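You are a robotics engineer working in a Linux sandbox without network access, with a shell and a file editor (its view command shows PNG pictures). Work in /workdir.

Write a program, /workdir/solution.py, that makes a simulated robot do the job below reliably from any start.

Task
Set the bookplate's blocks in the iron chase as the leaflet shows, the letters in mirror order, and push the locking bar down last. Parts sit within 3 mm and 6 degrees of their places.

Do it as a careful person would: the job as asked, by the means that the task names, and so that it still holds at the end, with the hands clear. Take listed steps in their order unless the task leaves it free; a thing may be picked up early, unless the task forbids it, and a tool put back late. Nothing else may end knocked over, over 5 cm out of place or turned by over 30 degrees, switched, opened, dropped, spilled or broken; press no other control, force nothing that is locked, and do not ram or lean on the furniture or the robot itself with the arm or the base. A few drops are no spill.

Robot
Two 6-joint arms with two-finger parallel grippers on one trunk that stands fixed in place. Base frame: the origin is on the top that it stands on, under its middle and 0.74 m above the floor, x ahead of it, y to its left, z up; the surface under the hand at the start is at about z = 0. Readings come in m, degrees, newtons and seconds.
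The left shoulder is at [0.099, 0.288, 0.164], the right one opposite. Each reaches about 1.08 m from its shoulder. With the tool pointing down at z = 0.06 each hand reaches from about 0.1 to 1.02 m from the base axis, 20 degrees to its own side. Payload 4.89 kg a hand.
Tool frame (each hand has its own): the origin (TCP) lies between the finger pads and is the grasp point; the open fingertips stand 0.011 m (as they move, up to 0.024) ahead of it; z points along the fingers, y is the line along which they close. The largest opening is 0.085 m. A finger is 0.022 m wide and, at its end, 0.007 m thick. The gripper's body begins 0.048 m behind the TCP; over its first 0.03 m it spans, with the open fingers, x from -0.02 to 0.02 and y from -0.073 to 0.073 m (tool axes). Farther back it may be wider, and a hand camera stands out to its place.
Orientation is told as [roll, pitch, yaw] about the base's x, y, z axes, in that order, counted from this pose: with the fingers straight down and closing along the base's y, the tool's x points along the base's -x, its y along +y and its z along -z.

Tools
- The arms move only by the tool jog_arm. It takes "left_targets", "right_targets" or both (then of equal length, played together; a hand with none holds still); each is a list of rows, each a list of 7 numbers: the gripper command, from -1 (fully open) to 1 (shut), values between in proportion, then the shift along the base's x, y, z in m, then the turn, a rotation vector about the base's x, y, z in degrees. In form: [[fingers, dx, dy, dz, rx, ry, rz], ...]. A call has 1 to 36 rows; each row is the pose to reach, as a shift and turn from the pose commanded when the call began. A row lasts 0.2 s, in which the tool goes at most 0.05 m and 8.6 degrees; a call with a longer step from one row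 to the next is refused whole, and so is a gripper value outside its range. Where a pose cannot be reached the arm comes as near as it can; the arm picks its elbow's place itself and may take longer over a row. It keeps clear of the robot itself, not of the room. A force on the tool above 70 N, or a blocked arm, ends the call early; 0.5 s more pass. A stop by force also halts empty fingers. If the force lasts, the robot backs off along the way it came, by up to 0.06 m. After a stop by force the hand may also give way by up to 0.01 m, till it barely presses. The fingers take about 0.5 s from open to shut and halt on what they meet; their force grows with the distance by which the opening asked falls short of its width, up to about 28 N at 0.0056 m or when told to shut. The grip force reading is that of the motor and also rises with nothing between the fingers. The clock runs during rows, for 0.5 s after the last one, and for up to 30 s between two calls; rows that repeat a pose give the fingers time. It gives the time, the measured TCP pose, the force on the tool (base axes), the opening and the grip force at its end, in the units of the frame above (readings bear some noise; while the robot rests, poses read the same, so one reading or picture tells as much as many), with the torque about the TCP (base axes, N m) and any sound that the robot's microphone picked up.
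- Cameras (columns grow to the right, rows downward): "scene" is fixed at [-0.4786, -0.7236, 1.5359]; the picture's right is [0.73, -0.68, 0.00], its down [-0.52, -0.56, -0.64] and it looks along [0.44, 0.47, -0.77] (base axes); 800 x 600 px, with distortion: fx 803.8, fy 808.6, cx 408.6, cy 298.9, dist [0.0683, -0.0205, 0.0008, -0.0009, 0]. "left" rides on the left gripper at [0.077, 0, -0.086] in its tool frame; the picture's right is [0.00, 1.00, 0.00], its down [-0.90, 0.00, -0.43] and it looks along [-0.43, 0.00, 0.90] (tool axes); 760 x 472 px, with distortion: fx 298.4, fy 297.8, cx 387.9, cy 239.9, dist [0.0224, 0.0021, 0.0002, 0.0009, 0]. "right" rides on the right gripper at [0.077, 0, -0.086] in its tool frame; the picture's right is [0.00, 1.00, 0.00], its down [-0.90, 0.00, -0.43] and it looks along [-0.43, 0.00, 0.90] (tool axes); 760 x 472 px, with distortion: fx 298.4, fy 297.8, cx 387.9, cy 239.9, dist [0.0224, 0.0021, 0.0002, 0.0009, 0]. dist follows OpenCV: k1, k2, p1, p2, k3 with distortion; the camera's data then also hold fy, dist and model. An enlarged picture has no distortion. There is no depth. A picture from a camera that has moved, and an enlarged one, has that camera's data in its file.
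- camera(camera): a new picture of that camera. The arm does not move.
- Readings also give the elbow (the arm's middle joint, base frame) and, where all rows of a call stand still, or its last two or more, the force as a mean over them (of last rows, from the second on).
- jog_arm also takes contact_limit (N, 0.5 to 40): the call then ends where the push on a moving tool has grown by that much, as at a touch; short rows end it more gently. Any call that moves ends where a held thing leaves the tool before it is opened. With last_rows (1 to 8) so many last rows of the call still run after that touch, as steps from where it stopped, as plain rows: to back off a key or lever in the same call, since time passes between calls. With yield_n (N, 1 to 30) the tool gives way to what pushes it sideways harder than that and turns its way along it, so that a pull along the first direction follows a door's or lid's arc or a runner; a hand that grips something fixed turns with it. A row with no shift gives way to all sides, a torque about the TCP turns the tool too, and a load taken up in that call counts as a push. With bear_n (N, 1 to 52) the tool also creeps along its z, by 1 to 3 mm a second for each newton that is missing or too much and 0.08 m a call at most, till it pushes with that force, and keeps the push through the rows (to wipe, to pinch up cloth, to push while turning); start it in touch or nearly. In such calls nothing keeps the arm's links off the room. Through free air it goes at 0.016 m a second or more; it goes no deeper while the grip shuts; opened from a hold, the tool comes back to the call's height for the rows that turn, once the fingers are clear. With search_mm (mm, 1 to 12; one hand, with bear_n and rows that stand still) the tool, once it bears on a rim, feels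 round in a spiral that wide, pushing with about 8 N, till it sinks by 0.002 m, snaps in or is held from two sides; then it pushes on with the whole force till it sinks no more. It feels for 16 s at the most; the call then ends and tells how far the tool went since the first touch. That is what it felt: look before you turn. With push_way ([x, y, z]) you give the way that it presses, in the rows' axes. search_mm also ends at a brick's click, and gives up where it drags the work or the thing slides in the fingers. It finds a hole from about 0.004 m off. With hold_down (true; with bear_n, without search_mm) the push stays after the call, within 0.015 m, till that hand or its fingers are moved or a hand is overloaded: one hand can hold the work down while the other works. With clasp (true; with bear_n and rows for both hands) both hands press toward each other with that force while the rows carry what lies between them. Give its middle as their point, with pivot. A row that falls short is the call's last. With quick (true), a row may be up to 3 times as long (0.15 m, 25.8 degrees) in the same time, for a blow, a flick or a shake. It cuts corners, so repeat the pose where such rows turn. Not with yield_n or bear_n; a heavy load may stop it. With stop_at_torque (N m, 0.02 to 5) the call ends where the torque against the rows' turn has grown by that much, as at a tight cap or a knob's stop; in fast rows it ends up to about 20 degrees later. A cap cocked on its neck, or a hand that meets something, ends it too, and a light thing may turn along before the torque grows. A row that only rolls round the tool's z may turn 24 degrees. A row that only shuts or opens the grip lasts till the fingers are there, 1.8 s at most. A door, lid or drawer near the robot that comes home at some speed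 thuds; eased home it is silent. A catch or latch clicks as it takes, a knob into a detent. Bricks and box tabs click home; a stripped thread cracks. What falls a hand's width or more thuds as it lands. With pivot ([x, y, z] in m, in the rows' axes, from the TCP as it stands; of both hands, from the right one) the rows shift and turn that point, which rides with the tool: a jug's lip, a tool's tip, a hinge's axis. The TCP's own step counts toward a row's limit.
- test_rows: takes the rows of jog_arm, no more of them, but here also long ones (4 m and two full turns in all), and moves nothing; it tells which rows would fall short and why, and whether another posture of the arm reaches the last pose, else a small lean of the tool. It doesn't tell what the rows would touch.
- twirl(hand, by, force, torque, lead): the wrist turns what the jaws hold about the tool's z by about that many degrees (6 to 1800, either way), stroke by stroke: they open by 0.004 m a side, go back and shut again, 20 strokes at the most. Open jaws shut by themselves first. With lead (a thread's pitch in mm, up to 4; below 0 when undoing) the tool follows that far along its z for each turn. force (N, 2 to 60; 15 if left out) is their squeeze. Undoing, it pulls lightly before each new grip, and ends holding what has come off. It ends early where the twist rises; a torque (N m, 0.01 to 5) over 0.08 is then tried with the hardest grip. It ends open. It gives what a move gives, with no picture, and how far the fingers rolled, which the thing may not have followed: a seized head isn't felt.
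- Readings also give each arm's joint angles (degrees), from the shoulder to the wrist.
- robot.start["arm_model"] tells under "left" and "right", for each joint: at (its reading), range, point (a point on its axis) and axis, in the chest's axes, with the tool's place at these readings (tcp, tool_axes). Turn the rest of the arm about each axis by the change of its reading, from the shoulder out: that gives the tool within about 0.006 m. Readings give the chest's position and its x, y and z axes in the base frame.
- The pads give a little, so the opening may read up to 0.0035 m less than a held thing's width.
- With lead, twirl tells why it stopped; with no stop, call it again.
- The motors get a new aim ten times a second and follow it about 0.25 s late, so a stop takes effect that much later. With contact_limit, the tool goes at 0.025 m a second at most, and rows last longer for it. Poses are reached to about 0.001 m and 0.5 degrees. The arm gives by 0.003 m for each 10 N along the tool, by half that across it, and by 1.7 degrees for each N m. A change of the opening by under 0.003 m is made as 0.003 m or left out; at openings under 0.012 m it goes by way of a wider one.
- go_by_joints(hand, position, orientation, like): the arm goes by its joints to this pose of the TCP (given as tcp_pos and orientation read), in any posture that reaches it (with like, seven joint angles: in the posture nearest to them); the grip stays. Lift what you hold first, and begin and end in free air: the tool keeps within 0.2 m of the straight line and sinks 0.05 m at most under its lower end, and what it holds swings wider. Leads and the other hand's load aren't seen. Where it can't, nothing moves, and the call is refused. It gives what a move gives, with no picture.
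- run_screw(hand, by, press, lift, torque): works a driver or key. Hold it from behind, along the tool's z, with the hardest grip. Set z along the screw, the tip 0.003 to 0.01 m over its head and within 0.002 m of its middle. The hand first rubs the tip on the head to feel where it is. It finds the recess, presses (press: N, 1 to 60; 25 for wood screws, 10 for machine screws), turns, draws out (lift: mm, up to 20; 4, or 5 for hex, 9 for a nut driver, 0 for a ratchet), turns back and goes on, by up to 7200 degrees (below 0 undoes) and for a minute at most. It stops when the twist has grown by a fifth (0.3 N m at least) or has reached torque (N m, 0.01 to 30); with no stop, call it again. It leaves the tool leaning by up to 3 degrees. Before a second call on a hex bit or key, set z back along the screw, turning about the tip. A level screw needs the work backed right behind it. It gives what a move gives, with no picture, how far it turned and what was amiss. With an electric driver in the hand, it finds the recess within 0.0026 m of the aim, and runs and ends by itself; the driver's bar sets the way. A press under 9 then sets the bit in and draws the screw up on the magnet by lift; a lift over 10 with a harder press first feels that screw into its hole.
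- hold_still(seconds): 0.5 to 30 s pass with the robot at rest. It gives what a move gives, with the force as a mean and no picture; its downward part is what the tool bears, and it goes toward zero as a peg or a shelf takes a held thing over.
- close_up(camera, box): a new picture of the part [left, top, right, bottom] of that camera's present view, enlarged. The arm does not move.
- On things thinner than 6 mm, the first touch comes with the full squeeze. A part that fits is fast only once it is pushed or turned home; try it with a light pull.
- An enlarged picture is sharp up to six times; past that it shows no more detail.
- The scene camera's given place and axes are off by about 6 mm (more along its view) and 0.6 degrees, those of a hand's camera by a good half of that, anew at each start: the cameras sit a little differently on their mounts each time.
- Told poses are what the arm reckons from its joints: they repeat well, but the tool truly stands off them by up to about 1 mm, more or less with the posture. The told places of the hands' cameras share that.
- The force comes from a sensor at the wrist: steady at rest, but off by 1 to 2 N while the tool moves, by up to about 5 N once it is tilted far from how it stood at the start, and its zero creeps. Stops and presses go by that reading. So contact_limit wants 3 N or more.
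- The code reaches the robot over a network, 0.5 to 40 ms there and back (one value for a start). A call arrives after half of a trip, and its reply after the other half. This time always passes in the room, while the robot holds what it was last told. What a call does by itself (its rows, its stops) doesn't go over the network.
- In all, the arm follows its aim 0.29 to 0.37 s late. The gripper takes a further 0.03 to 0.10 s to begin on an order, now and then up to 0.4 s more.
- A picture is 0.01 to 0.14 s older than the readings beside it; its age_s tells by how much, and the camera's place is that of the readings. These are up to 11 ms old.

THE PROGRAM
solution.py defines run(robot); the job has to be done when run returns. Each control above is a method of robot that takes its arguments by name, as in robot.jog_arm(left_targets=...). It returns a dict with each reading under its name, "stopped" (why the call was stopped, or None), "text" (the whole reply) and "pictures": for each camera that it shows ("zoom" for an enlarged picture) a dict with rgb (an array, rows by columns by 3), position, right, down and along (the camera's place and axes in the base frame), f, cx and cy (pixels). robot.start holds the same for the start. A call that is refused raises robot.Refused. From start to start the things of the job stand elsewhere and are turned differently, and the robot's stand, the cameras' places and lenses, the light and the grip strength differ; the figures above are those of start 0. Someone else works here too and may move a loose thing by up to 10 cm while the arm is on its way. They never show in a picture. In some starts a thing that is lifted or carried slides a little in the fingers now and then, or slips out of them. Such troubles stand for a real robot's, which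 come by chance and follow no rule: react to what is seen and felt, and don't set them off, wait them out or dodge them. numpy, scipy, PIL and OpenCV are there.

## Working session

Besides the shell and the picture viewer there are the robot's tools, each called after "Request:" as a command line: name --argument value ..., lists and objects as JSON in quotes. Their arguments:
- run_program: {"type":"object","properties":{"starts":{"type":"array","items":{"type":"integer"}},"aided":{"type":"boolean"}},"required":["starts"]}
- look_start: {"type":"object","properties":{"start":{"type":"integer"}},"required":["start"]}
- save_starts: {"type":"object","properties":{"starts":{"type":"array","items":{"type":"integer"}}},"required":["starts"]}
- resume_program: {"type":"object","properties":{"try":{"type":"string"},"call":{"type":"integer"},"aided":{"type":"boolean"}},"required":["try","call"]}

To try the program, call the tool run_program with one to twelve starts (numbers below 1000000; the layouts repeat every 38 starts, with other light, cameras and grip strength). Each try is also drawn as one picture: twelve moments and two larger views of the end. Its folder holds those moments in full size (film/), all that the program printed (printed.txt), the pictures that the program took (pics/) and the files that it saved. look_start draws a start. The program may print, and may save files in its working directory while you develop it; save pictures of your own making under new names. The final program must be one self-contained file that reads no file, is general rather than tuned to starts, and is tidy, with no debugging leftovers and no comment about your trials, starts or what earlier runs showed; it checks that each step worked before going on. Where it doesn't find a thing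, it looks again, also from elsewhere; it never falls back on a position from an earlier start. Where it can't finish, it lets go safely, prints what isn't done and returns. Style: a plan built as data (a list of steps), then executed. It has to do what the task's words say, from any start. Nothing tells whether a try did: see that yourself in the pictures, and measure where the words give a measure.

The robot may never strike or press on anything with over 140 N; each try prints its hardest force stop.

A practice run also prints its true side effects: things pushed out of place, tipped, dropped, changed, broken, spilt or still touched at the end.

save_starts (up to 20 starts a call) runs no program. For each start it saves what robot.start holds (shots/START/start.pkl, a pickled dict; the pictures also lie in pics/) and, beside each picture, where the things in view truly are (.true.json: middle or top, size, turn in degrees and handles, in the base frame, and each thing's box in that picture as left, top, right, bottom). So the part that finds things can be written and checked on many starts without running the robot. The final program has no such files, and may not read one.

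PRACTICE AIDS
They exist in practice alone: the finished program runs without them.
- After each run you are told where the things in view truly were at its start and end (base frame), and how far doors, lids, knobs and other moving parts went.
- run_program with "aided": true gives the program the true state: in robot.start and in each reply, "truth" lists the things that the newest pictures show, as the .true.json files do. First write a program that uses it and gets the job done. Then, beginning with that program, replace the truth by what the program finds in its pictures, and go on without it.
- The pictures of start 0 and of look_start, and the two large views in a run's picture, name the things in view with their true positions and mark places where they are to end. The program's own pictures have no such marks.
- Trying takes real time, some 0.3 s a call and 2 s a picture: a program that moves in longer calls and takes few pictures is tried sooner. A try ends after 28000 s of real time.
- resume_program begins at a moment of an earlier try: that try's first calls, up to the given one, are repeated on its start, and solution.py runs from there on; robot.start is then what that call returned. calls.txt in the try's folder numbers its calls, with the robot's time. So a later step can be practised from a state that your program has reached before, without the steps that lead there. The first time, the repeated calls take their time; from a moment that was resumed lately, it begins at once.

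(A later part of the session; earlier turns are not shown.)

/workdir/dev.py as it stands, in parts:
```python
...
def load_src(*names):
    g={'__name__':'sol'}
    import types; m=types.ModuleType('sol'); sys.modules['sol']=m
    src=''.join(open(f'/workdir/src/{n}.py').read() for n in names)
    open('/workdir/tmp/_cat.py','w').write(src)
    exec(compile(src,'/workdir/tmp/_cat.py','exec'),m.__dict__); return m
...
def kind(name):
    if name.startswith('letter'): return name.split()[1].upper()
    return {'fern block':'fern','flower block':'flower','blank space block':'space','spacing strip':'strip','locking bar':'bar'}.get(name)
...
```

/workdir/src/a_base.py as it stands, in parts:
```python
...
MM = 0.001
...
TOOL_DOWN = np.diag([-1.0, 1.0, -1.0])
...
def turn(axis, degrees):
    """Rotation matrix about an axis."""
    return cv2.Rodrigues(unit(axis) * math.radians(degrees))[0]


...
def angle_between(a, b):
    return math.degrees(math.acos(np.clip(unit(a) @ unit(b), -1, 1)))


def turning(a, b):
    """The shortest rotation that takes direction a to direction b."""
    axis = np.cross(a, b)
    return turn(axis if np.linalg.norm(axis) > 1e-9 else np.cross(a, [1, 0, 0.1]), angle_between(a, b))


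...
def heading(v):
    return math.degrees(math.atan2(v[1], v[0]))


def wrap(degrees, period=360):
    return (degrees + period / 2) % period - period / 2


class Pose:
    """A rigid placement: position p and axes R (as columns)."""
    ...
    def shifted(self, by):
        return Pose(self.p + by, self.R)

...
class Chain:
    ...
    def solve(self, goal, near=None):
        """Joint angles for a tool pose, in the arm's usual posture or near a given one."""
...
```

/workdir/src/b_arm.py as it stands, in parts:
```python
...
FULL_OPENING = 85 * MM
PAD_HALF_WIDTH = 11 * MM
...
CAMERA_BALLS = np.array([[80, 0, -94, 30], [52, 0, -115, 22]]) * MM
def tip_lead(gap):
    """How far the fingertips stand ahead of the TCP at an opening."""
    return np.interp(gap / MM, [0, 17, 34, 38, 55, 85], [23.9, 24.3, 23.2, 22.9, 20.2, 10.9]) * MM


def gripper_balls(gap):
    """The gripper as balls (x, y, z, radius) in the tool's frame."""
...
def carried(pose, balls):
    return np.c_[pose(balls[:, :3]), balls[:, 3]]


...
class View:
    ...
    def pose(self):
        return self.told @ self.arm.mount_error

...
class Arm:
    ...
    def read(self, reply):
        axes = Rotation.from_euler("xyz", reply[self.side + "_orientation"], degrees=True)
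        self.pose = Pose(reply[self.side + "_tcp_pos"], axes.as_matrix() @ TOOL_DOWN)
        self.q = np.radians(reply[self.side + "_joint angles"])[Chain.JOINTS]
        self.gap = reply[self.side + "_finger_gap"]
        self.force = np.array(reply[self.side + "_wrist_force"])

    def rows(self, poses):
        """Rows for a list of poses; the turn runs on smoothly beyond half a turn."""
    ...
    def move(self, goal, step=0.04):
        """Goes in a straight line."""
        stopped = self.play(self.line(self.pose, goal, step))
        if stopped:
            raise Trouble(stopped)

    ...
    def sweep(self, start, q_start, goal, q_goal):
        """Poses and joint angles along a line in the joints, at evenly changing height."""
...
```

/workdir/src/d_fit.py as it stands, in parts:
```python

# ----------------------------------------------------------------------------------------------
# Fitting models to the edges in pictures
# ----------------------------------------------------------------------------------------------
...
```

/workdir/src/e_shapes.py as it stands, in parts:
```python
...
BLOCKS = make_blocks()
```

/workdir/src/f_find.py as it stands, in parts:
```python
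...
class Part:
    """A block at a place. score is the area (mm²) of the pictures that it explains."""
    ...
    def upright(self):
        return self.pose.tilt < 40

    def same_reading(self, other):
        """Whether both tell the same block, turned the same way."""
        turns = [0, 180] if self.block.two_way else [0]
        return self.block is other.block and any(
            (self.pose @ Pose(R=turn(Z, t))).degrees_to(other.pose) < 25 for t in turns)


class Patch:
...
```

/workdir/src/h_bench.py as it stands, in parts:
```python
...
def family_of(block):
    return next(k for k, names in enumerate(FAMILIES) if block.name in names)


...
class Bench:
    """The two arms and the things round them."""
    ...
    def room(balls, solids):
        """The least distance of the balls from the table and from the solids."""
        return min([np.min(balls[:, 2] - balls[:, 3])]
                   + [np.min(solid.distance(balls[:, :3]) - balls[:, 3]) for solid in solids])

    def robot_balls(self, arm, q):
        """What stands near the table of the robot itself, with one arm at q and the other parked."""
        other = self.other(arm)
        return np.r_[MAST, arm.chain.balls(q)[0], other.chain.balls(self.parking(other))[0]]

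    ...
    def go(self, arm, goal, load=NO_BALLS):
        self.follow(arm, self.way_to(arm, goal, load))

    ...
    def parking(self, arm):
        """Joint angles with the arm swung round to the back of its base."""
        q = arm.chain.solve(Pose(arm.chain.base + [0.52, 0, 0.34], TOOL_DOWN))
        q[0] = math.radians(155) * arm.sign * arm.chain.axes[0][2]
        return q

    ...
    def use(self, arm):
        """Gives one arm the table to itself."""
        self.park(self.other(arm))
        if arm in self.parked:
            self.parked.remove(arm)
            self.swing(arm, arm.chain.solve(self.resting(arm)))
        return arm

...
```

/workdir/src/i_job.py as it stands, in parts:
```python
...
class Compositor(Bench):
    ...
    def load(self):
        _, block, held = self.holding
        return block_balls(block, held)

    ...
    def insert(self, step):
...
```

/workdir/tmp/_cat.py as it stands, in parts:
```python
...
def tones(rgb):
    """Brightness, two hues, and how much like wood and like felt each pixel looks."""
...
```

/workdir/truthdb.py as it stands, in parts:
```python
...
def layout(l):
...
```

View /workdir/tmp/m.png

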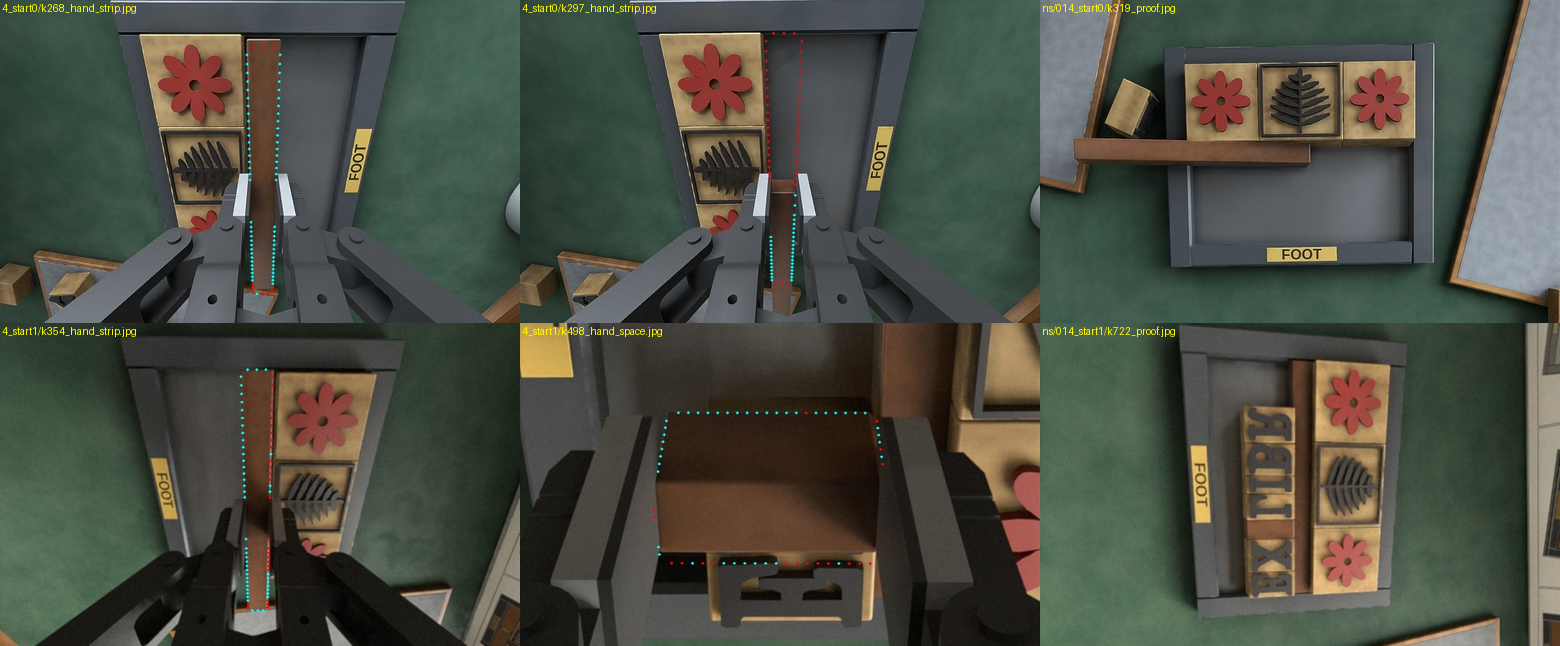

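```bash
cd /workdir && cat mont.py | head -30; cat truthdb.py; cat dev.py; python3 mont.py tmp/m.png 5 320 $(for s in 1 2 3 4 5 6 7 8 9 11 12 13 15 17 19 21 25 28 31 35; do ls shots/$s/pics/*scene.png; done)
```

```text
import sys
from PIL import Image, ImageDraw
def mont(files,out,cols,w,labels=None):
    ims=[Image.open(f).convert('RGB') if isinstance(f,str) else Image.fromarray(f) for f in files]
    ims=[i.resize((w,int(i.height*w/i.width)),Image.LANCZOS) for i in ims]
    h=max(i.height for i in ims); rows=(len(ims)+cols-1)//cols
    M=Image.new('RGB',(cols*w,rows*h))
    d=ImageDraw.Draw(M)
    for k,i in enumerate(ims):
        M.paste(i,(k%cols*w,k//cols*h))
        d.text((k%cols*w+2,k//cols*h+2),labels[k] if labels else (files[k][-28:] if isinstance(files[k],str) else str(k)),fill=(255,255,0))
    M.save(out)
if __name__=='__main__':
    mont(sys.argv[4:],sys.argv[1],int(sys.argv[2]),int(sys.argv[3]))
import json,glob,os,collections,numpy as np
def layout(l):
    seen={}
    for d in glob.glob('/workdir/shots/*'):
        s=int(os.path.basename(d))
        if s%38!=l: continue
        for f in glob.glob(d+'/pics/*.true.json'):
            for t in json.load(open(f))['things']:
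                if not any(k[0]==t['name'] and np.linalg.norm(np.array(k[1])-t['centre'])<0.004 for k in seen): seen[(t['name'],tuple(t['centre']))]=t
    return list(seen.values())
if __name__=='__main__':
  for l in range(38):
    T=layout(l); P=[t for t in T if 'board' not in t['name'] and 'leaflet' not in t['name']]
    near=[]
    for t in P:
        for b in ((0.06,0.42),(0.06,-0.42)):
            r=np.hypot(t['centre'][0]-b[0],t['centre'][1]-b[1])
            if r<0.2: near.append((t['name'].replace('letter ','').replace(' block',''),t['centre'][:2],round(r,3),t['yaw'],t['tilt']))
    print(l,len(P),str(near).replace('np.float64',''))
import pickle,glob,sys,numpy as np,cv2
from PIL import Image
from mont import mont
def load_src(*names):
    g={'__name__':'sol'}
    import types; m=types.ModuleType('sol'); sys.modules['sol']=m
    src=''.join(open(f'/workdir/src/{n}.py').read() for n in names)
    open('/workdir/tmp/_cat.py','w').write(src)
    exec(compile(src,'/workdir/tmp/_cat.py','exec'),m.__dict__); return m
class FA: pass
def dataset(S,path):
    d=pickle.load(open(path,'rb')); arms={}
    for n in('left','right'):
        a=FA(); a.side=n; a.mount_error=S.Pose(); arms[n]=a
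    V=[]
    for e in d['log']:
        a=arms[e['side']]; a.pose=S.Pose(*e['tool']); a.gap=e['gap']
        R=e['told'][1]
        v=S.View(dict(rgb=e['rgb'],f=e['f'],cx=e['c'][0],cy=e['c'][1],position=e['told'][0],right=R[:,0],down=R[:,1],along=R[:,2]),a,S.carried(a.pose,S.gripper_balls(a.gap)))
        v.tag=e['tag']; v.target=e['target']; V.append(v)
    return V,d['truth'],arms
SETS=sorted(glob.glob('/workdir/runs/010_*/data.pkl'))
def calibrated(S,path):
    V,T,A=dataset(S,path); m=pickle.load(open('/workdir/tmp/mounts.pkl','rb'))[path]
    for k,a in A.items(): a.mount_error=S.Pose(*m[k])
    return V,T,A
def kind(name):
    if name.startswith('letter'): return name.split()[1].upper()
    return {'fern block':'fern','flower block':'flower','blank space block':'space','spacing strip':'strip','locking bar':'bar'}.get(name)
def draw(S,v,shape,pose,reach=0.001):
    im=v.rgb.astype('uint8').copy(); m=S.match_edges(v,shape,pose,reach)
    if m:
      for p,f,w in zip(v.project(pose(m.points)),m.found,m.weights):
        cv2.circle(im,tuple(np.int32(p*16)),24,(0,255,255) if w>.2 else (255,0,0),-1,cv2.LINE_AA,4)
    return im
def crop(v,im,p,r):
    c=v.project(p); h=int(r*v.scale(p)); 
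    return cv2.getRectSubPix(im,(2*h,2*h),(float(c[0]),float(c[1])))
```

View /workdir/tmp/m.png

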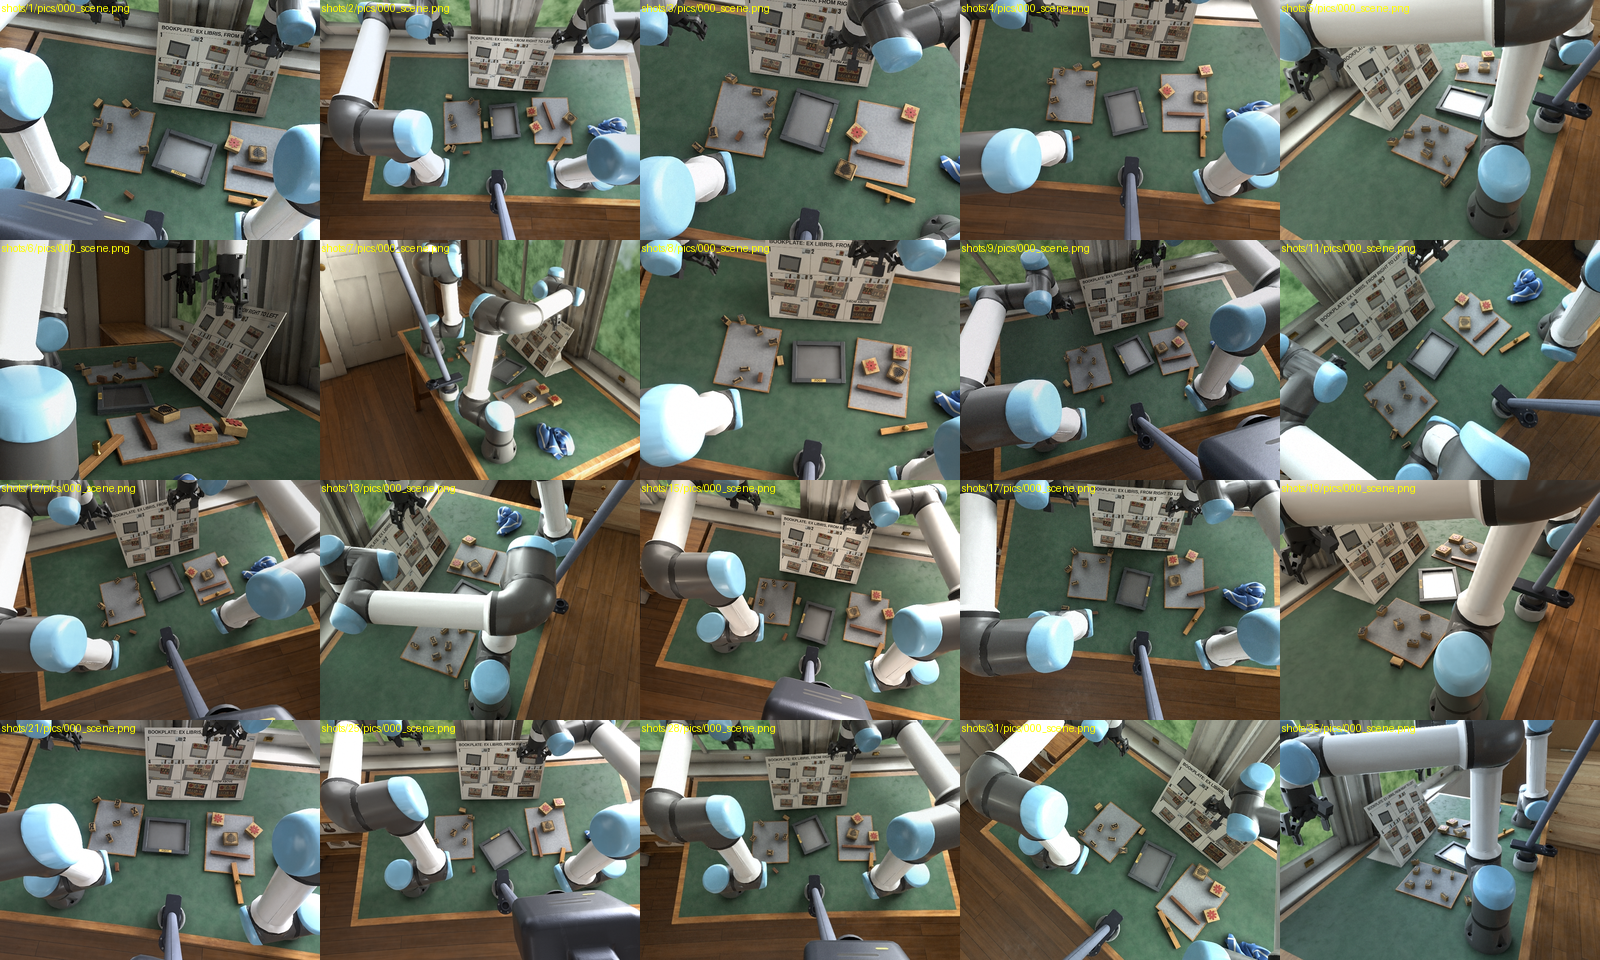

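```bash
cd /workdir && cat > tmp/ext.py <<'E'
import pickle,numpy as np,cv2,sys
sys.path.insert(0,'/workdir')
from dev import load_src,kind
from truthdb import layout
S=load_src('a_base','b_arm','d_fit','e_shapes','f_find')
ims=[]
for s in (2,7,9,12,25,28,15,17):
    st=pickle.load(open(f'shots/{s}/start.pkl','rb')); p=st['pictures']['scene']
    xs=np.arange(-0.2,1.0,0.004); ys=np.arange(-1,1,0.004)
    P=np.stack(np.meshgrid(xs,ys,[0.0],indexing='ij'),-1)[:,:,0]
    R=np.array([p['right'],p['down'],p['along']]); L=(P-p['position'])@R.T
    uv=np.float32(L[...,:2]/L[...,2:]*p['f']+[p['cx'],p['cy']])
    im=cv2.remap(np.float32(p['rgb']),uv,None,cv2.INTER_LINEAR)
    felt=cv2.morphologyEx(np.uint8(S.tones(im)[4]>0.5),cv2.MORPH_OPEN,np.ones((5,5)))
    n,lab,stt,_=cv2.connectedComponentsWithStats(felt); 
    m=np.isin(lab,[k for k in range(1,n) if stt[k,4]>1500 and stt[k,1]<200])
    i,j=np.nonzero(m); print(s,'felt x',xs[i].min().round(3),xs[i].max().round(3),'y',ys[j].min().round(3),ys[j].max().round(3))
allp=[]
for l in range(38):
    for t in layout(l):
        if kind(t['name']): allp.append((l,kind(t['name']),*t['centre'],t['yaw'],t['tilt']))
A=np.array([a[2:5] for a in allp]); print(A.min(0),A.max(0),len(A))
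print([a for a in allp if a[2]>0.475])
print([a for a in allp if a[2]<0.10 or abs(a[3])>0.46])
for a in allp:
    r=np.hypot(a[2]-0.06,abs(a[3])-0.42)
    if r<0.15: print(a,round(r,3))
print('lying',sum(a[6]>60 for a in allp),'upside',[a for a in allp if a[6]>120])
print('lying big',[a for a in allp if a[6]>40 and a[1] in('fern','flower','bar','strip')])
E
python3 tmp/ext.py
```

```text
2 felt x -0.056 0.724 y -0.764 0.628
7 felt x -0.048 0.716 y -0.644 0.728
9 felt x -0.064 0.712 y -0.756 0.644
12 felt x -0.104 0.68 y -0.764 0.632
25 felt x -0.104 0.684 y -0.736 0.668
28 felt x -0.116 0.664 y -0.728 0.668
15 felt x -0.124 0.664 y -0.7 0.684
17 felt x -0.048 0.756 y -0.68 0.728
[ 0.076 -0.411  0.006] [0.478 0.425 0.028] 511
[(4, 'flower', 0.478, -0.295, 0.018, -166.0, 14), (6, 'flower', 0.477, -0.261, 0.018, -106.0, 12), (20, 'fern', 0.478, -0.283, 0.018, 118.0, 10)]
[(12, 'L', 0.097, 0.249, 0.012, 47.0, 0), (15, 'bar', 0.09, -0.297, 0.025, -18.0, 4), (23, 'I', 0.076, 0.248, 0.012, 148.0, 0), (25, 'space', 0.099, 0.133, 0.01, 93.0, 0), (36, 'space', 0.081, 0.158, 0.01, -54.0, 0)]
(3, 'L', 0.2, 0.399, 0.012, -29.0, 0) 0.142
(3, 'I', 0.14, 0.329, 0.012, -14.0, 0) 0.121
(6, 'L', 0.196, 0.36, 0.017, -137.0, 21) 0.149
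(9, 'bar', 0.13, -0.301, 0.024, -31.0, 3) 0.138
(10, 'I', 0.152, 0.372, 0.012, 118.0, 0) 0.104
(11, 'I', 0.175, 0.386, 0.012, -11.0, 0) 0.12
(13, 'I', 0.161, 0.393, 0.012, -155.0, 0) 0.105
(14, 'L', 0.207, 0.393, 0.017, -160.0, 21) 0.149
(15, 'bar', 0.09, -0.297, 0.025, -18.0, 4) 0.127
(17, 'L', 0.156, 0.384, 0.012, 0.0, 0) 0.103
(20, 'L', 0.202, 0.404, 0.009, -108.0, 90) 0.143
(23, 'L', 0.161, 0.324, 0.02, -100.0, 0) 0.139
(25, 'bar', 0.105, -0.295, 0.025, 163.0, 4) 0.133
(26, 'I', 0.138, 0.327, 0.012, -166.0, 0) 0.121
(28, 'bar', 0.115, -0.301, 0.025, 171.0, 4) 0.131
(32, 'I', 0.178, 0.342, 0.012, -15.0, 0) 0.141
(33, 'bar', 0.162, -0.319, 0.025, 166.0, 4) 0.144
(34, 'L', 0.186, 0.375, 0.009, 50.0, 90) 0.134
(35, 'L', 0.161, 0.321, 0.012, 36.0, 0) 0.141
(36, 'I', 0.147, 0.31, 0.017, 63.0, 24) 0.14
(36, 'bar', 0.117, -0.285, 0.025, -44.0, 5) 0.147
lying 42 upside []
lying big [(3, 'bar', 0.156, -0.237, 0.01, -98.0, 90), (20, 'bar', 0.25, -0.338, 0.01, -4.0, 90)]
```

```bash
cd /workdir && cp -r src tmp/src_014 && python3 - <<'E'
s=open('src/i_job.py').read()
a=s.index('# ----------------------------------------------------------------------------------------------\n# Grips')
b=s.index('# ----------------------------------------------------------------------------------------------\n# The job')
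open('src/i_plan.py','w').write(s[:a].rstrip('\n')+'\n')
open('src/l_job.py','w').write('\n\n'+s[b:])
E
rm src/i_job.py
cat > src/j_grips.py <<'E'


# ----------------------------------------------------------------------------------------------
# Grips
# ----------------------------------------------------------------------------------------------

KNOB = np.array([0, 0, 27 * MM])  # the middle of the head of the bar's knob
KNOB_WIDTH = 16 * MM


@dataclass
class Grip:
    """Where the tool stands in a block's frame, and how wide the block is there."""
    tool: Pose
    width: float
    askew: bool = False  # across corners, so the block may turn as the fingers shut

    @staticmethod
    def at(tips, closing, pointing, width, askew=False):
        axes = np.array([np.cross(closing, pointing), closing, pointing]).T
        return Grip(Pose(tips - pointing * tip_lead(width), axes), width, askew)

    def holds_at(self, gap):
        return (8 * MM if self.askew else self.width - 4 * MM) < gap < self.width + 2 * MM


@dataclass
class Transfer:
    """A way to lift a part and lay it down with its direction `up` on top."""
    cost: float
    grip: Grip
    up: np.ndarray
    tilt: np.ndarray  # a rest of the turn, left for its weight to finish


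def leaning(up, toward, degrees):
    """The direction in which the fingers point when the hand leans to one side."""
    return -up * math.cos(math.radians(degrees)) - toward * math.sin(math.radians(degrees))


def pad_sink(degrees):
    """How far a corner of a leaning fingertip lies under its middle."""
    return PAD_HALF_WIDTH * math.sin(math.radians(abs(degrees)))


def setting_grips(block):
    """Grips with which the fingers stay clear of the walls and of what is set already."""
    x, y, z = block.half
    if block.name == "bar":
        return [Grip.at(KNOB - Z * 5 * MM, closing, -Z, KNOB_WIDTH) for closing in (X, -X)]
    depth = {0: 9 * MM, 1: 8 * MM, 2: 5.5 * MM}[family_of(block)]
    aside = min(0, x - 1.5 * MM - PAD_HALF_WIDTH)
    return [Grip.at(np.array([aside, 0, z - depth]), closing, -Z, 2 * y) for closing in (Y, -Y)]


def shifts(part):
    """Transfers that leave a part on the face that it lies on."""
    block, up = part.block, part.up
    relief = Z * (block.top - block.half[2]) / 2 * bool(block.rims)
    half = block.half + relief
    for axis, skew, lean, lift in itertools.product(
            [axis for axis in np.eye(3) if not axis @ up], (0, 17, -17, 34, -34),
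            (0, 15, -15, 30, -30, 45, -45), (0, 5 * MM)):
        closing = turn(up, skew) @ axis
        side, width = np.cross(up, closing), 2 * np.abs(closing) @ half
        pointing = leaning(up, side, lean)
        tips = relief * (1 - np.abs(up)) + up * (
            lift + max(-5 * MM, 3 * MM + pad_sink(lean) - np.abs(up) @ block.half))
        holds = []
        if width < 0.07 and not (skew and block.radius > 0.05):
            slides = {"strip": (0, 25, -25, 50, -50), "bar": (25, -25, 50, -50)}.get(block.name, (0,))
            holds += [(abs(slide) / 3 + abs(skew), tips + side * slide * MM, width, bool(skew))
                      for slide in slides]
        if block.name == "bar" and part.upright and not lift:
            holds.append((0, KNOB + pointing * 5 * MM, KNOB_WIDTH, False))
        for cost, tips, width, askew in holds:
            cost += abs(lean) / 2 + lift / MM + width / MM / 10 + 10 * (closing @ relief != 0)
            for sense in (1, -1):
                yield Transfer(cost, Grip.at(tips, closing * sense, pointing, width, askew), up, np.eye(3))


def rightings(part):
    """Transfers that give a fallen part a quarter turn toward standing upright."""
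    block, up = part.block, part.up
    by_knob = block.name == "bar"
    for axis in (X, Y) if not part.upright else ():
        width = KNOB_WIDTH if by_knob else 2 * axis @ block.half
        if axis @ up or width > 0.07 or by_knob and (axis[1] or up[2]):
            continue
        side = np.cross(up, axis)
        goals = [Z] if block.crests and not up[2] else [side, -side]
        for goal, lean, rest, lift, sense in itertools.product(
                goals, (0, 15, 30, 42, 57), (0, 9, 17), (0, 5 * MM), (1, -1)):
            tips = up * (lift + max(-5 * MM, 3 * MM + pad_sink(lean) - np.abs(up) @ block.half))
            tips += KNOB if by_knob else goal * max(
                0, 4 * MM + pad_sink(90 - lean - rest) - np.abs(goal) @ block.half)
            yield Transfer(abs(lean - 25) / 2 + rest + lift / MM,
                           Grip.at(tips, axis * sense, leaning(up, goal, lean), width), goal,
                           turn(np.cross(up, goal), rest))
E
python3 - <<'E'
p='/workdir/src/f_find.py'; s=open(p).read()
s=s.replace('''        return self.pose.tilt < 40

''','''        return self.pose.tilt < 40

    @property
    def up(self):
        """Which of its own directions points up."""
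        k = np.abs(self.pose.R[2]).argmax()
        return np.eye(3)[k] * np.sign(self.pose.R[2, k])

''')
open(p,'w').write(s)
E
python3 - <<'E'
import sys; sys.path.insert(0,'/workdir')
from dev import *
S=load_src('a_base','b_arm','d_fit','e_shapes','f_find','g_room','h_bench','i_plan','j_grips')
up=S.X; goal=S.Z
print(S.turning(goal, goal + up*np.tan(np.radians(17))).T.round(3)); print(S.turn(np.cross(up,goal),17).round(3))
E
cat > tmp/x_reach.py <<'E'

def run(robot):
    import pickle
    b = Bench(robot); L, R = b.arms
    for arm in b.arms: arm.move(arm.pose.shifted(Z * max(0.01, 0.34 - arm.pose.p[2])))
    out = []
    cases = [('I', .152, .372, 118), ('I', .161, .393, -155), ('L', .156, .384, 0), ('I', .14, .329, -14), ('I', .175, .386, -11), ('L', .161, .321, 36), ('I', .076, .248, 148), ('space', .081, .158, -54), ('space', .085, .09, 20)]
    b.use(R); b.go(R, Pose([0.27, 0.28, 0.16], turn(Z, 150) @ TOOL_DOWN))
    rng = np.random.default_rng(0)
    for name, x, y, yaw in cases:
        part = Part(BLOCKS[name], Pose([x, y, 0.01], turn(Z, yaw))); cand = []
        for t in shifts(part):
            tool = part.pose @ t.grip.tool; q = R.chain.solve(tool)
            if q is None or b.room(carried(tool, np.r_[gripper_balls(t.grip.width), CAMERA_BALLS]), []) < 0.0015: continue
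            hand = carried(tool, np.r_[gripper_balls(t.grip.width + 0.008), CAMERA_BALLS]); rb = b.robot_balls(R, q)
            d = cdist(hand[:, :3], rb[:, :3]) - hand[:, 3:] - rb[:, 3]
            if d.min() > 0: cand.append((d.min(), t, tool, q, np.unravel_index(d.argmin(), d.shape)))
        cand.sort(key=lambda c: -c[0])
        pick = cand[:25] + [cand[k] for k in rng.permutation(len(cand))[:35] if k >= 25]
        for d, t, tool, q, ij in pick:
            R.fingers = 1 - 2 * (t.grip.width + 0.008) / FULL_OPENING
            hov = tool.shifted(Z * 0.035); poses = R.sweep(R.pose, R.q, hov, R.chain.solve(hov, q) if R.chain.solve(hov, q) is not None else q)[0] + [tool]
            picks = np.unique(np.round(np.linspace(0, len(poses) - 1, 12)).astype(int))
            try: text = robot.test_rows(**R.rows([poses[k] for k in picks]))['text']
            except robot.Refused as e: text = 'refused ' + str(e)
            out.append(dict(case=(name, x, y, yaw), d=d, cost=t.cost, tool=(tool.p, tool.R), q=q, width=t.grip.width, text=text, n=len(picks), ij=ij, askew=t.grip.askew))
    pickle.dump((out, b.parking(L), L.q, R.gap), open('reach.pkl', 'wb'))
    print(len(out), ' ' * 1500)
E
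cd src; cat a_base.py b_arm.py d_fit.py e_shapes.py f_find.py g_room.py h_bench.py i_plan.py j_grips.py ../tmp/x_reach.py > ../solution.py; cd ..; python3 -c "import solution"
```

```text
[[ 0.956  0.    -0.292]
 [ 0.     1.     0.   ]
 [ 0.292  0.     0.956]]
[[ 0.956  0.    -0.292]
 [ 0.     1.     0.   ]
 [ 0.292  0.     0.956]]
```

Request:
run_program --starts '[10]'

```text
start 10: the program ran to its end; ended at 37 s after 472 calls; force stops 0; side effects: none; picture: runs/015_start10/film.png
truly, at the start (base frame, m): iron chase middle [0.266, 0.038, 0.009], turned -87.0 degrees; letter e block middle [0.433, 0.238, 0.02], turned 47.0 degrees; letter x block middle [0.432, 0.368, 0.02], turned 126.0 degrees; blank space block middle [0.165, 0.256, 0.01], turned -131.0 degrees; letter i block middle [0.456, 0.316, 0.016], turned -89.0 degrees; letter b block middle [0.383, 0.182, 0.02], turned -53.0 degrees; letter r block middle [0.312, 0.231, 0.02], turned -155.0 degrees; letter i block middle [0.152, 0.372, 0.012], turned 118.0 degrees; letter s block middle [0.298, 0.172, 0.017], turned 159.0 degrees; fern block middle [0.347, -0.25, 0.02], turned 57.0 degrees; flower block middle [0.364, -0.132, 0.02], turned 178.0 degrees; flower block middle [0.453, -0.168, 0.02], turned 155.0 degrees; spacing strip middle [0.28, -0.2, 0.015], turned -92.0 degrees; locking bar middle [0.178, -0.28, 0.026], turned 41.0 degrees; bookplate leaflet middle [0.606, 0.04, 0.133], turned -91.0 degrees; type board middle [0.325, 0.28, 0.004], turned -90.0 degrees
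truly, at the end (base frame, m): iron chase middle [0.266, 0.038, 0.009], turned -87.0 degrees; letter e block middle [0.433, 0.238, 0.02], turned 47.0 degrees; letter x block middle [0.432, 0.368, 0.02], turned 126.0 degrees; blank space block middle [0.165, 0.256, 0.01], turned -131.0 degrees; letter l block middle [0.249, 0.318, 0.02], turned -107.0 degrees; letter i block middle [0.456, 0.316, 0.016], turned -89.0 degrees; letter b block middle [0.383, 0.182, 0.02], turned -53.0 degrees; letter r block middle [0.312, 0.231, 0.02], turned -155.0 degrees; letter i block middle [0.152, 0.372, 0.012], turned 118.0 degrees; letter s block middle [0.298, 0.172, 0.017], turned 159.0 degrees; fern block middle [0.347, -0.25, 0.02], turned 57.0 degrees; flower block middle [0.364, -0.132, 0.02], turned 178.0 degrees; flower block middle [0.453, -0.168, 0.02], turned 155.0 degrees; spacing strip middle [0.28, -0.2, 0.015], turned -92.0 degrees; locking bar middle [0.178, -0.28, 0.026], turned 41.0 degrees; type board middle [0.325, 0.28, 0.004], turned -90.0 degrees
463
```

```bash
cd /workdir && cat > tmp/an.py <<'E'
import sys; sys.path.insert(0,'/workdir')
from dev import *
import re,collections
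S=load_src('a_base','b_arm')
out,park,Lq,gap=pickle.load(open('runs/015_start10/reach.pkl','rb'))
print(np.degrees(park).round(),np.degrees(Lq).round())
by=collections.defaultdict(list)
for o in out: by[o['case']].append(o)
for c,os in by.items():
    print(c,len(os))
    rad=S.heading(np.array([c[1]-.06,c[2]-.42]))
    line=[]
    for o in sorted(os,key=lambda o:-o['d'])[:60:3]:
        R=o['tool'][1]; lean=S.angle_between(R[:,2],-S.Z); t=o['text']
        m=re.search(r"row (\d+): the arm would meet the ([\w' ]+); short by ([\d.]+)",t)
        res='OK' if 'fall short' not in t and 'refused' not in t else (f"{m.group(2)[:5]}{m.group(1)}/{o['n']}:{float(m.group(3))*1000:.0f}" if m else t[28:70])
        line.append(f"d{o['d']*1000:.0f} l{lean:.0f} c{S.wrap(S.heading(R[:,1])-rad-90,180):.0f} w{o['width']*1000:.0f} {res}")
    print('   ',' | '.join(line))
E
python3 tmp/an.py
```

```text
[-155.    1.   90.   91.   90.  -15.] [-155.    2.   89.   91.   90.  -15.]
('I', 0.152, 0.372, 118) 43
    d34 l45 c-0 w35 OK | d33 l45 c-0 w35 OK | d30 l15 c-0 w35 OK | d27 l45 c-17 w36 robot12/12:19 | d25 l45 c22 w29 robot12/12:41 | d24 l45 c22 w29 robot11/12:6 | d23 l15 c-17 w36 robot5/6:14 | d22 l30 c22 w29 robot6/7:10 | d20 l45 c39 w22 robot11/12:11 | d19 l30 c56 w12 robot8/10:9 | d17 l30 c-34 w34 robot6/7:25 | d13 l45 c-51 w36 robot11/12:13 | d9 l15 c56 w12 robot7/9:12 | d3 l30 c56 w12 other10/12:20 | d0 l30 c39 w22 robot10/12:8
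('I', 0.161, 0.393, -155) 47
    d32 l45 c6 w35 OK | d32 l45 c6 w35 OK | d28 l15 c6 w35 other5/6:10 | d28 l45 c-16 w29 OK | d26 l30 c-16 w29 robot5/6:4 | d25 l45 c23 w36 robot11/12:5 | d24 l15 c-16 w29 other5/6:9 | d23 l45 c-33 w22 robot11/12:3 | d22 l45 c-33 w22 robot7/8:16 | d21 l15 c23 w36 other6/7:20 | d19 l30 c-50 w12 robot6/8:6 | d16 l45 c-67 w22 robot11/12:15 | d12 l30 c-67 w22 robot7/9:12 | d5 l30 c-67 w22 other9/12:3 | d2 l45 c-84 w29 robot9/12:9 | d0 l30 c-33 w22 other11/12:5
('L', 0.156, 0.384, 0) 46
    d32 l45 c4 w38 OK | d31 l45 c4 w38 OK | d28 l45 c-13 w38 OK | d27 l15 c4 w38 other5/6:9 | d25 l30 c-13 w38 robot5/6:7 | d24 l45 c21 w34 robot8/9:11 | d23 l15 c-13 w38 other5/6:10 | d21 l30 c21 w34 robot6/7:15 | d18 l45 c-35 w34 robot12/12:44 | d16 l45 c-69 w18 robot8/11:4 | d14 l45 c-52 w27 robot11/12:11 | d13 l15 c-35 w34 robot5/6:28 | d12 l15 c38 w38 robot6/8:4 | d10 l30 c-69 w18 robot8/10:22 | d5 l15 c55 w38 robot8/10:19 | d1 l30 c55 w38 other9/12:9
('I', 0.14, 0.329, -14) 52
    d51 l45 c1 w35 OK | d50 l45 c1 w35 OK | d47 l15 c1 w35 OK | d43 l45 c18 w36 OK | d42 l45 c-21 w29 OK | d41 l45 c-21 w29 OK | d39 l30 c-21 w29 OK | d39 l30 c-21 w29 OK | d37 l45 c-55 w12 robot9/12:11 | d35 l45 c35 w34 OK | d34 l15 c-38 w22 robot8/9:16 | d30 l45 c-72 w22 robot9/12:16 | d17 l30 c-38 w22 OK | d14 l0 c18 w36 other5/6:20 | d14 l0 c18 w36 other5/6:20 | d11 l15 c-72 w22 robot9/12:13 | d8 l30 c-89 w29 other9/12:6 | d4 l0 c-55 w12 robot9/11:17
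('I', 0.175, 0.386, -11) 51
    d47 l45 c5 w34 OK | d47 l45 c5 w34 OK | d45 l30 c5 w34 OK | d45 l30 c5 w34 OK | d43 l30 c-12 w36 OK | d41 l15 c-12 w36 OK | d39 l45 c22 w36 OK | d37 l45 c-29 w35 OK | d37 l45 c-29 w35 OK | d32 l45 c-68 w22 robot9/11:5 | d26 l30 c-68 w22 robot8/10:4 | d20 l30 c-68 w22 other10/12:3 | d16 l30 c39 w35 robot11/12:5 | d13 l30 c5 w34 OK | d10 l15 c61 w29 other10/12:12 | d5 l15 c78 w22 robot9/12:4 | d3 l45 c78 w22 other9/12:11
('L', 0.161, 0.321, 36) 58
    d67 l45 c7 w27 OK | d67 l45 c7 w27 OK | d66 l45 c-10 w18 OK | d65 l30 c7 w27 OK | d64 l15 c7 w27 OK | d63 l15 c-10 w18 OK | d60 l45 c-27 w27 OK | d60 l45 c24 w34 OK | d58 l30 c24 w34 OK | d52 l45 c-44 w34 OK | d48 l30 c46 w38 OK | d35 l30 c7 w27 OK | d34 l30 c80 w34 robot10/11:10 | d32 l15 c63 w38 robot12/12:40 | d23 l15 c80 w34 robot9/10:12 | d20 l0 c63 w38 robot10/12:3 | d16 l30 c80 w34 other9/11:13 | d8 l15 c46 w38 other5/6:15 | d6 l15 c-27 w27 OK | d1 l30 c63 w38 other7/9:15
('I', 0.076, 0.248, 148) 54
    d93 l45 c19 w35 OK | d93 l45 c19 w35 OK | d89 l15 c19 w35 OK | d86 l45 c36 w36 OK | d85 l45 c-54 w22 robot10/12:20 | d84 l30 c36 w36 OK | d82 l15 c36 w36 OK | d82 l15 c-3 w29 OK | d81 l45 c53 w34 OK | d74 l15 c-54 w22 OK | d71 l30 c-54 w22 robot11/12:13 | d64 l0 c-37 w12 OK | d60 l15 c-71 w29 OK | d57 l45 c87 w35 robot12/12:37 | d48 l0 c-71 w29 OK | d40 l15 c-71 w29 OK | d17 l45 c-54 w22 robot12/12:35 | d11 l30 c36 w36 other5/7:23
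('space', 0.081, 0.158, -54) 56
    d112 l30 c-59 w14 OK | d111 l15 c-59 w14 OK | d108 l45 c-59 w14 OK | d107 l45 c-76 w23 OK | d106 l30 c-76 w23 OK | d103 l15 c-76 w23 OK | d101 l45 c87 w30 OK | d100 l15 c-42 w23 OK | d93 l30 c31 w34 OK | d85 l30 c48 w37 OK | d85 l15 c31 w34 OK | d69 l15 c14 w37 OK | d68 l0 c48 w37 OK | d67 l0 c48 w37 OK | d64 l15 c48 w37 OK | d59 l15 c-3 w36 OK | d49 l30 c87 w30 robot7/8:24 | d45 l45 c87 w30 robot11/12:13 | d28 l45 c-3 w36 other11/12:7
('space', 0.085, 0.09, 20) 56
    d66 l45 c-40 w36 OK | d66 l45 c-40 w36 OK | d65 l45 c-57 w37 OK | d64 l15 c-40 w36 OK | d63 l15 c-40 w36 OK | d62 l15 c-57 w37 OK | d57 l45 c-74 w34 OK | d56 l45 c-18 w30 OK | d55 l30 c-74 w34 OK | d53 l45 c-1 w23 OK | d52 l30 c16 w14 OK | d42 l45 c33 w23 OK | d37 l30 c-1 w23 OK | d32 l0 c-74 w34 OK | d21 l15 c50 w30 OK | d19 l0 c16 w14 OK | d16 l30 c33 w23 OK | d7 l15 c89 w37 robot8/9:24 | d1 l45 c16 w14 robot12/12:7
```

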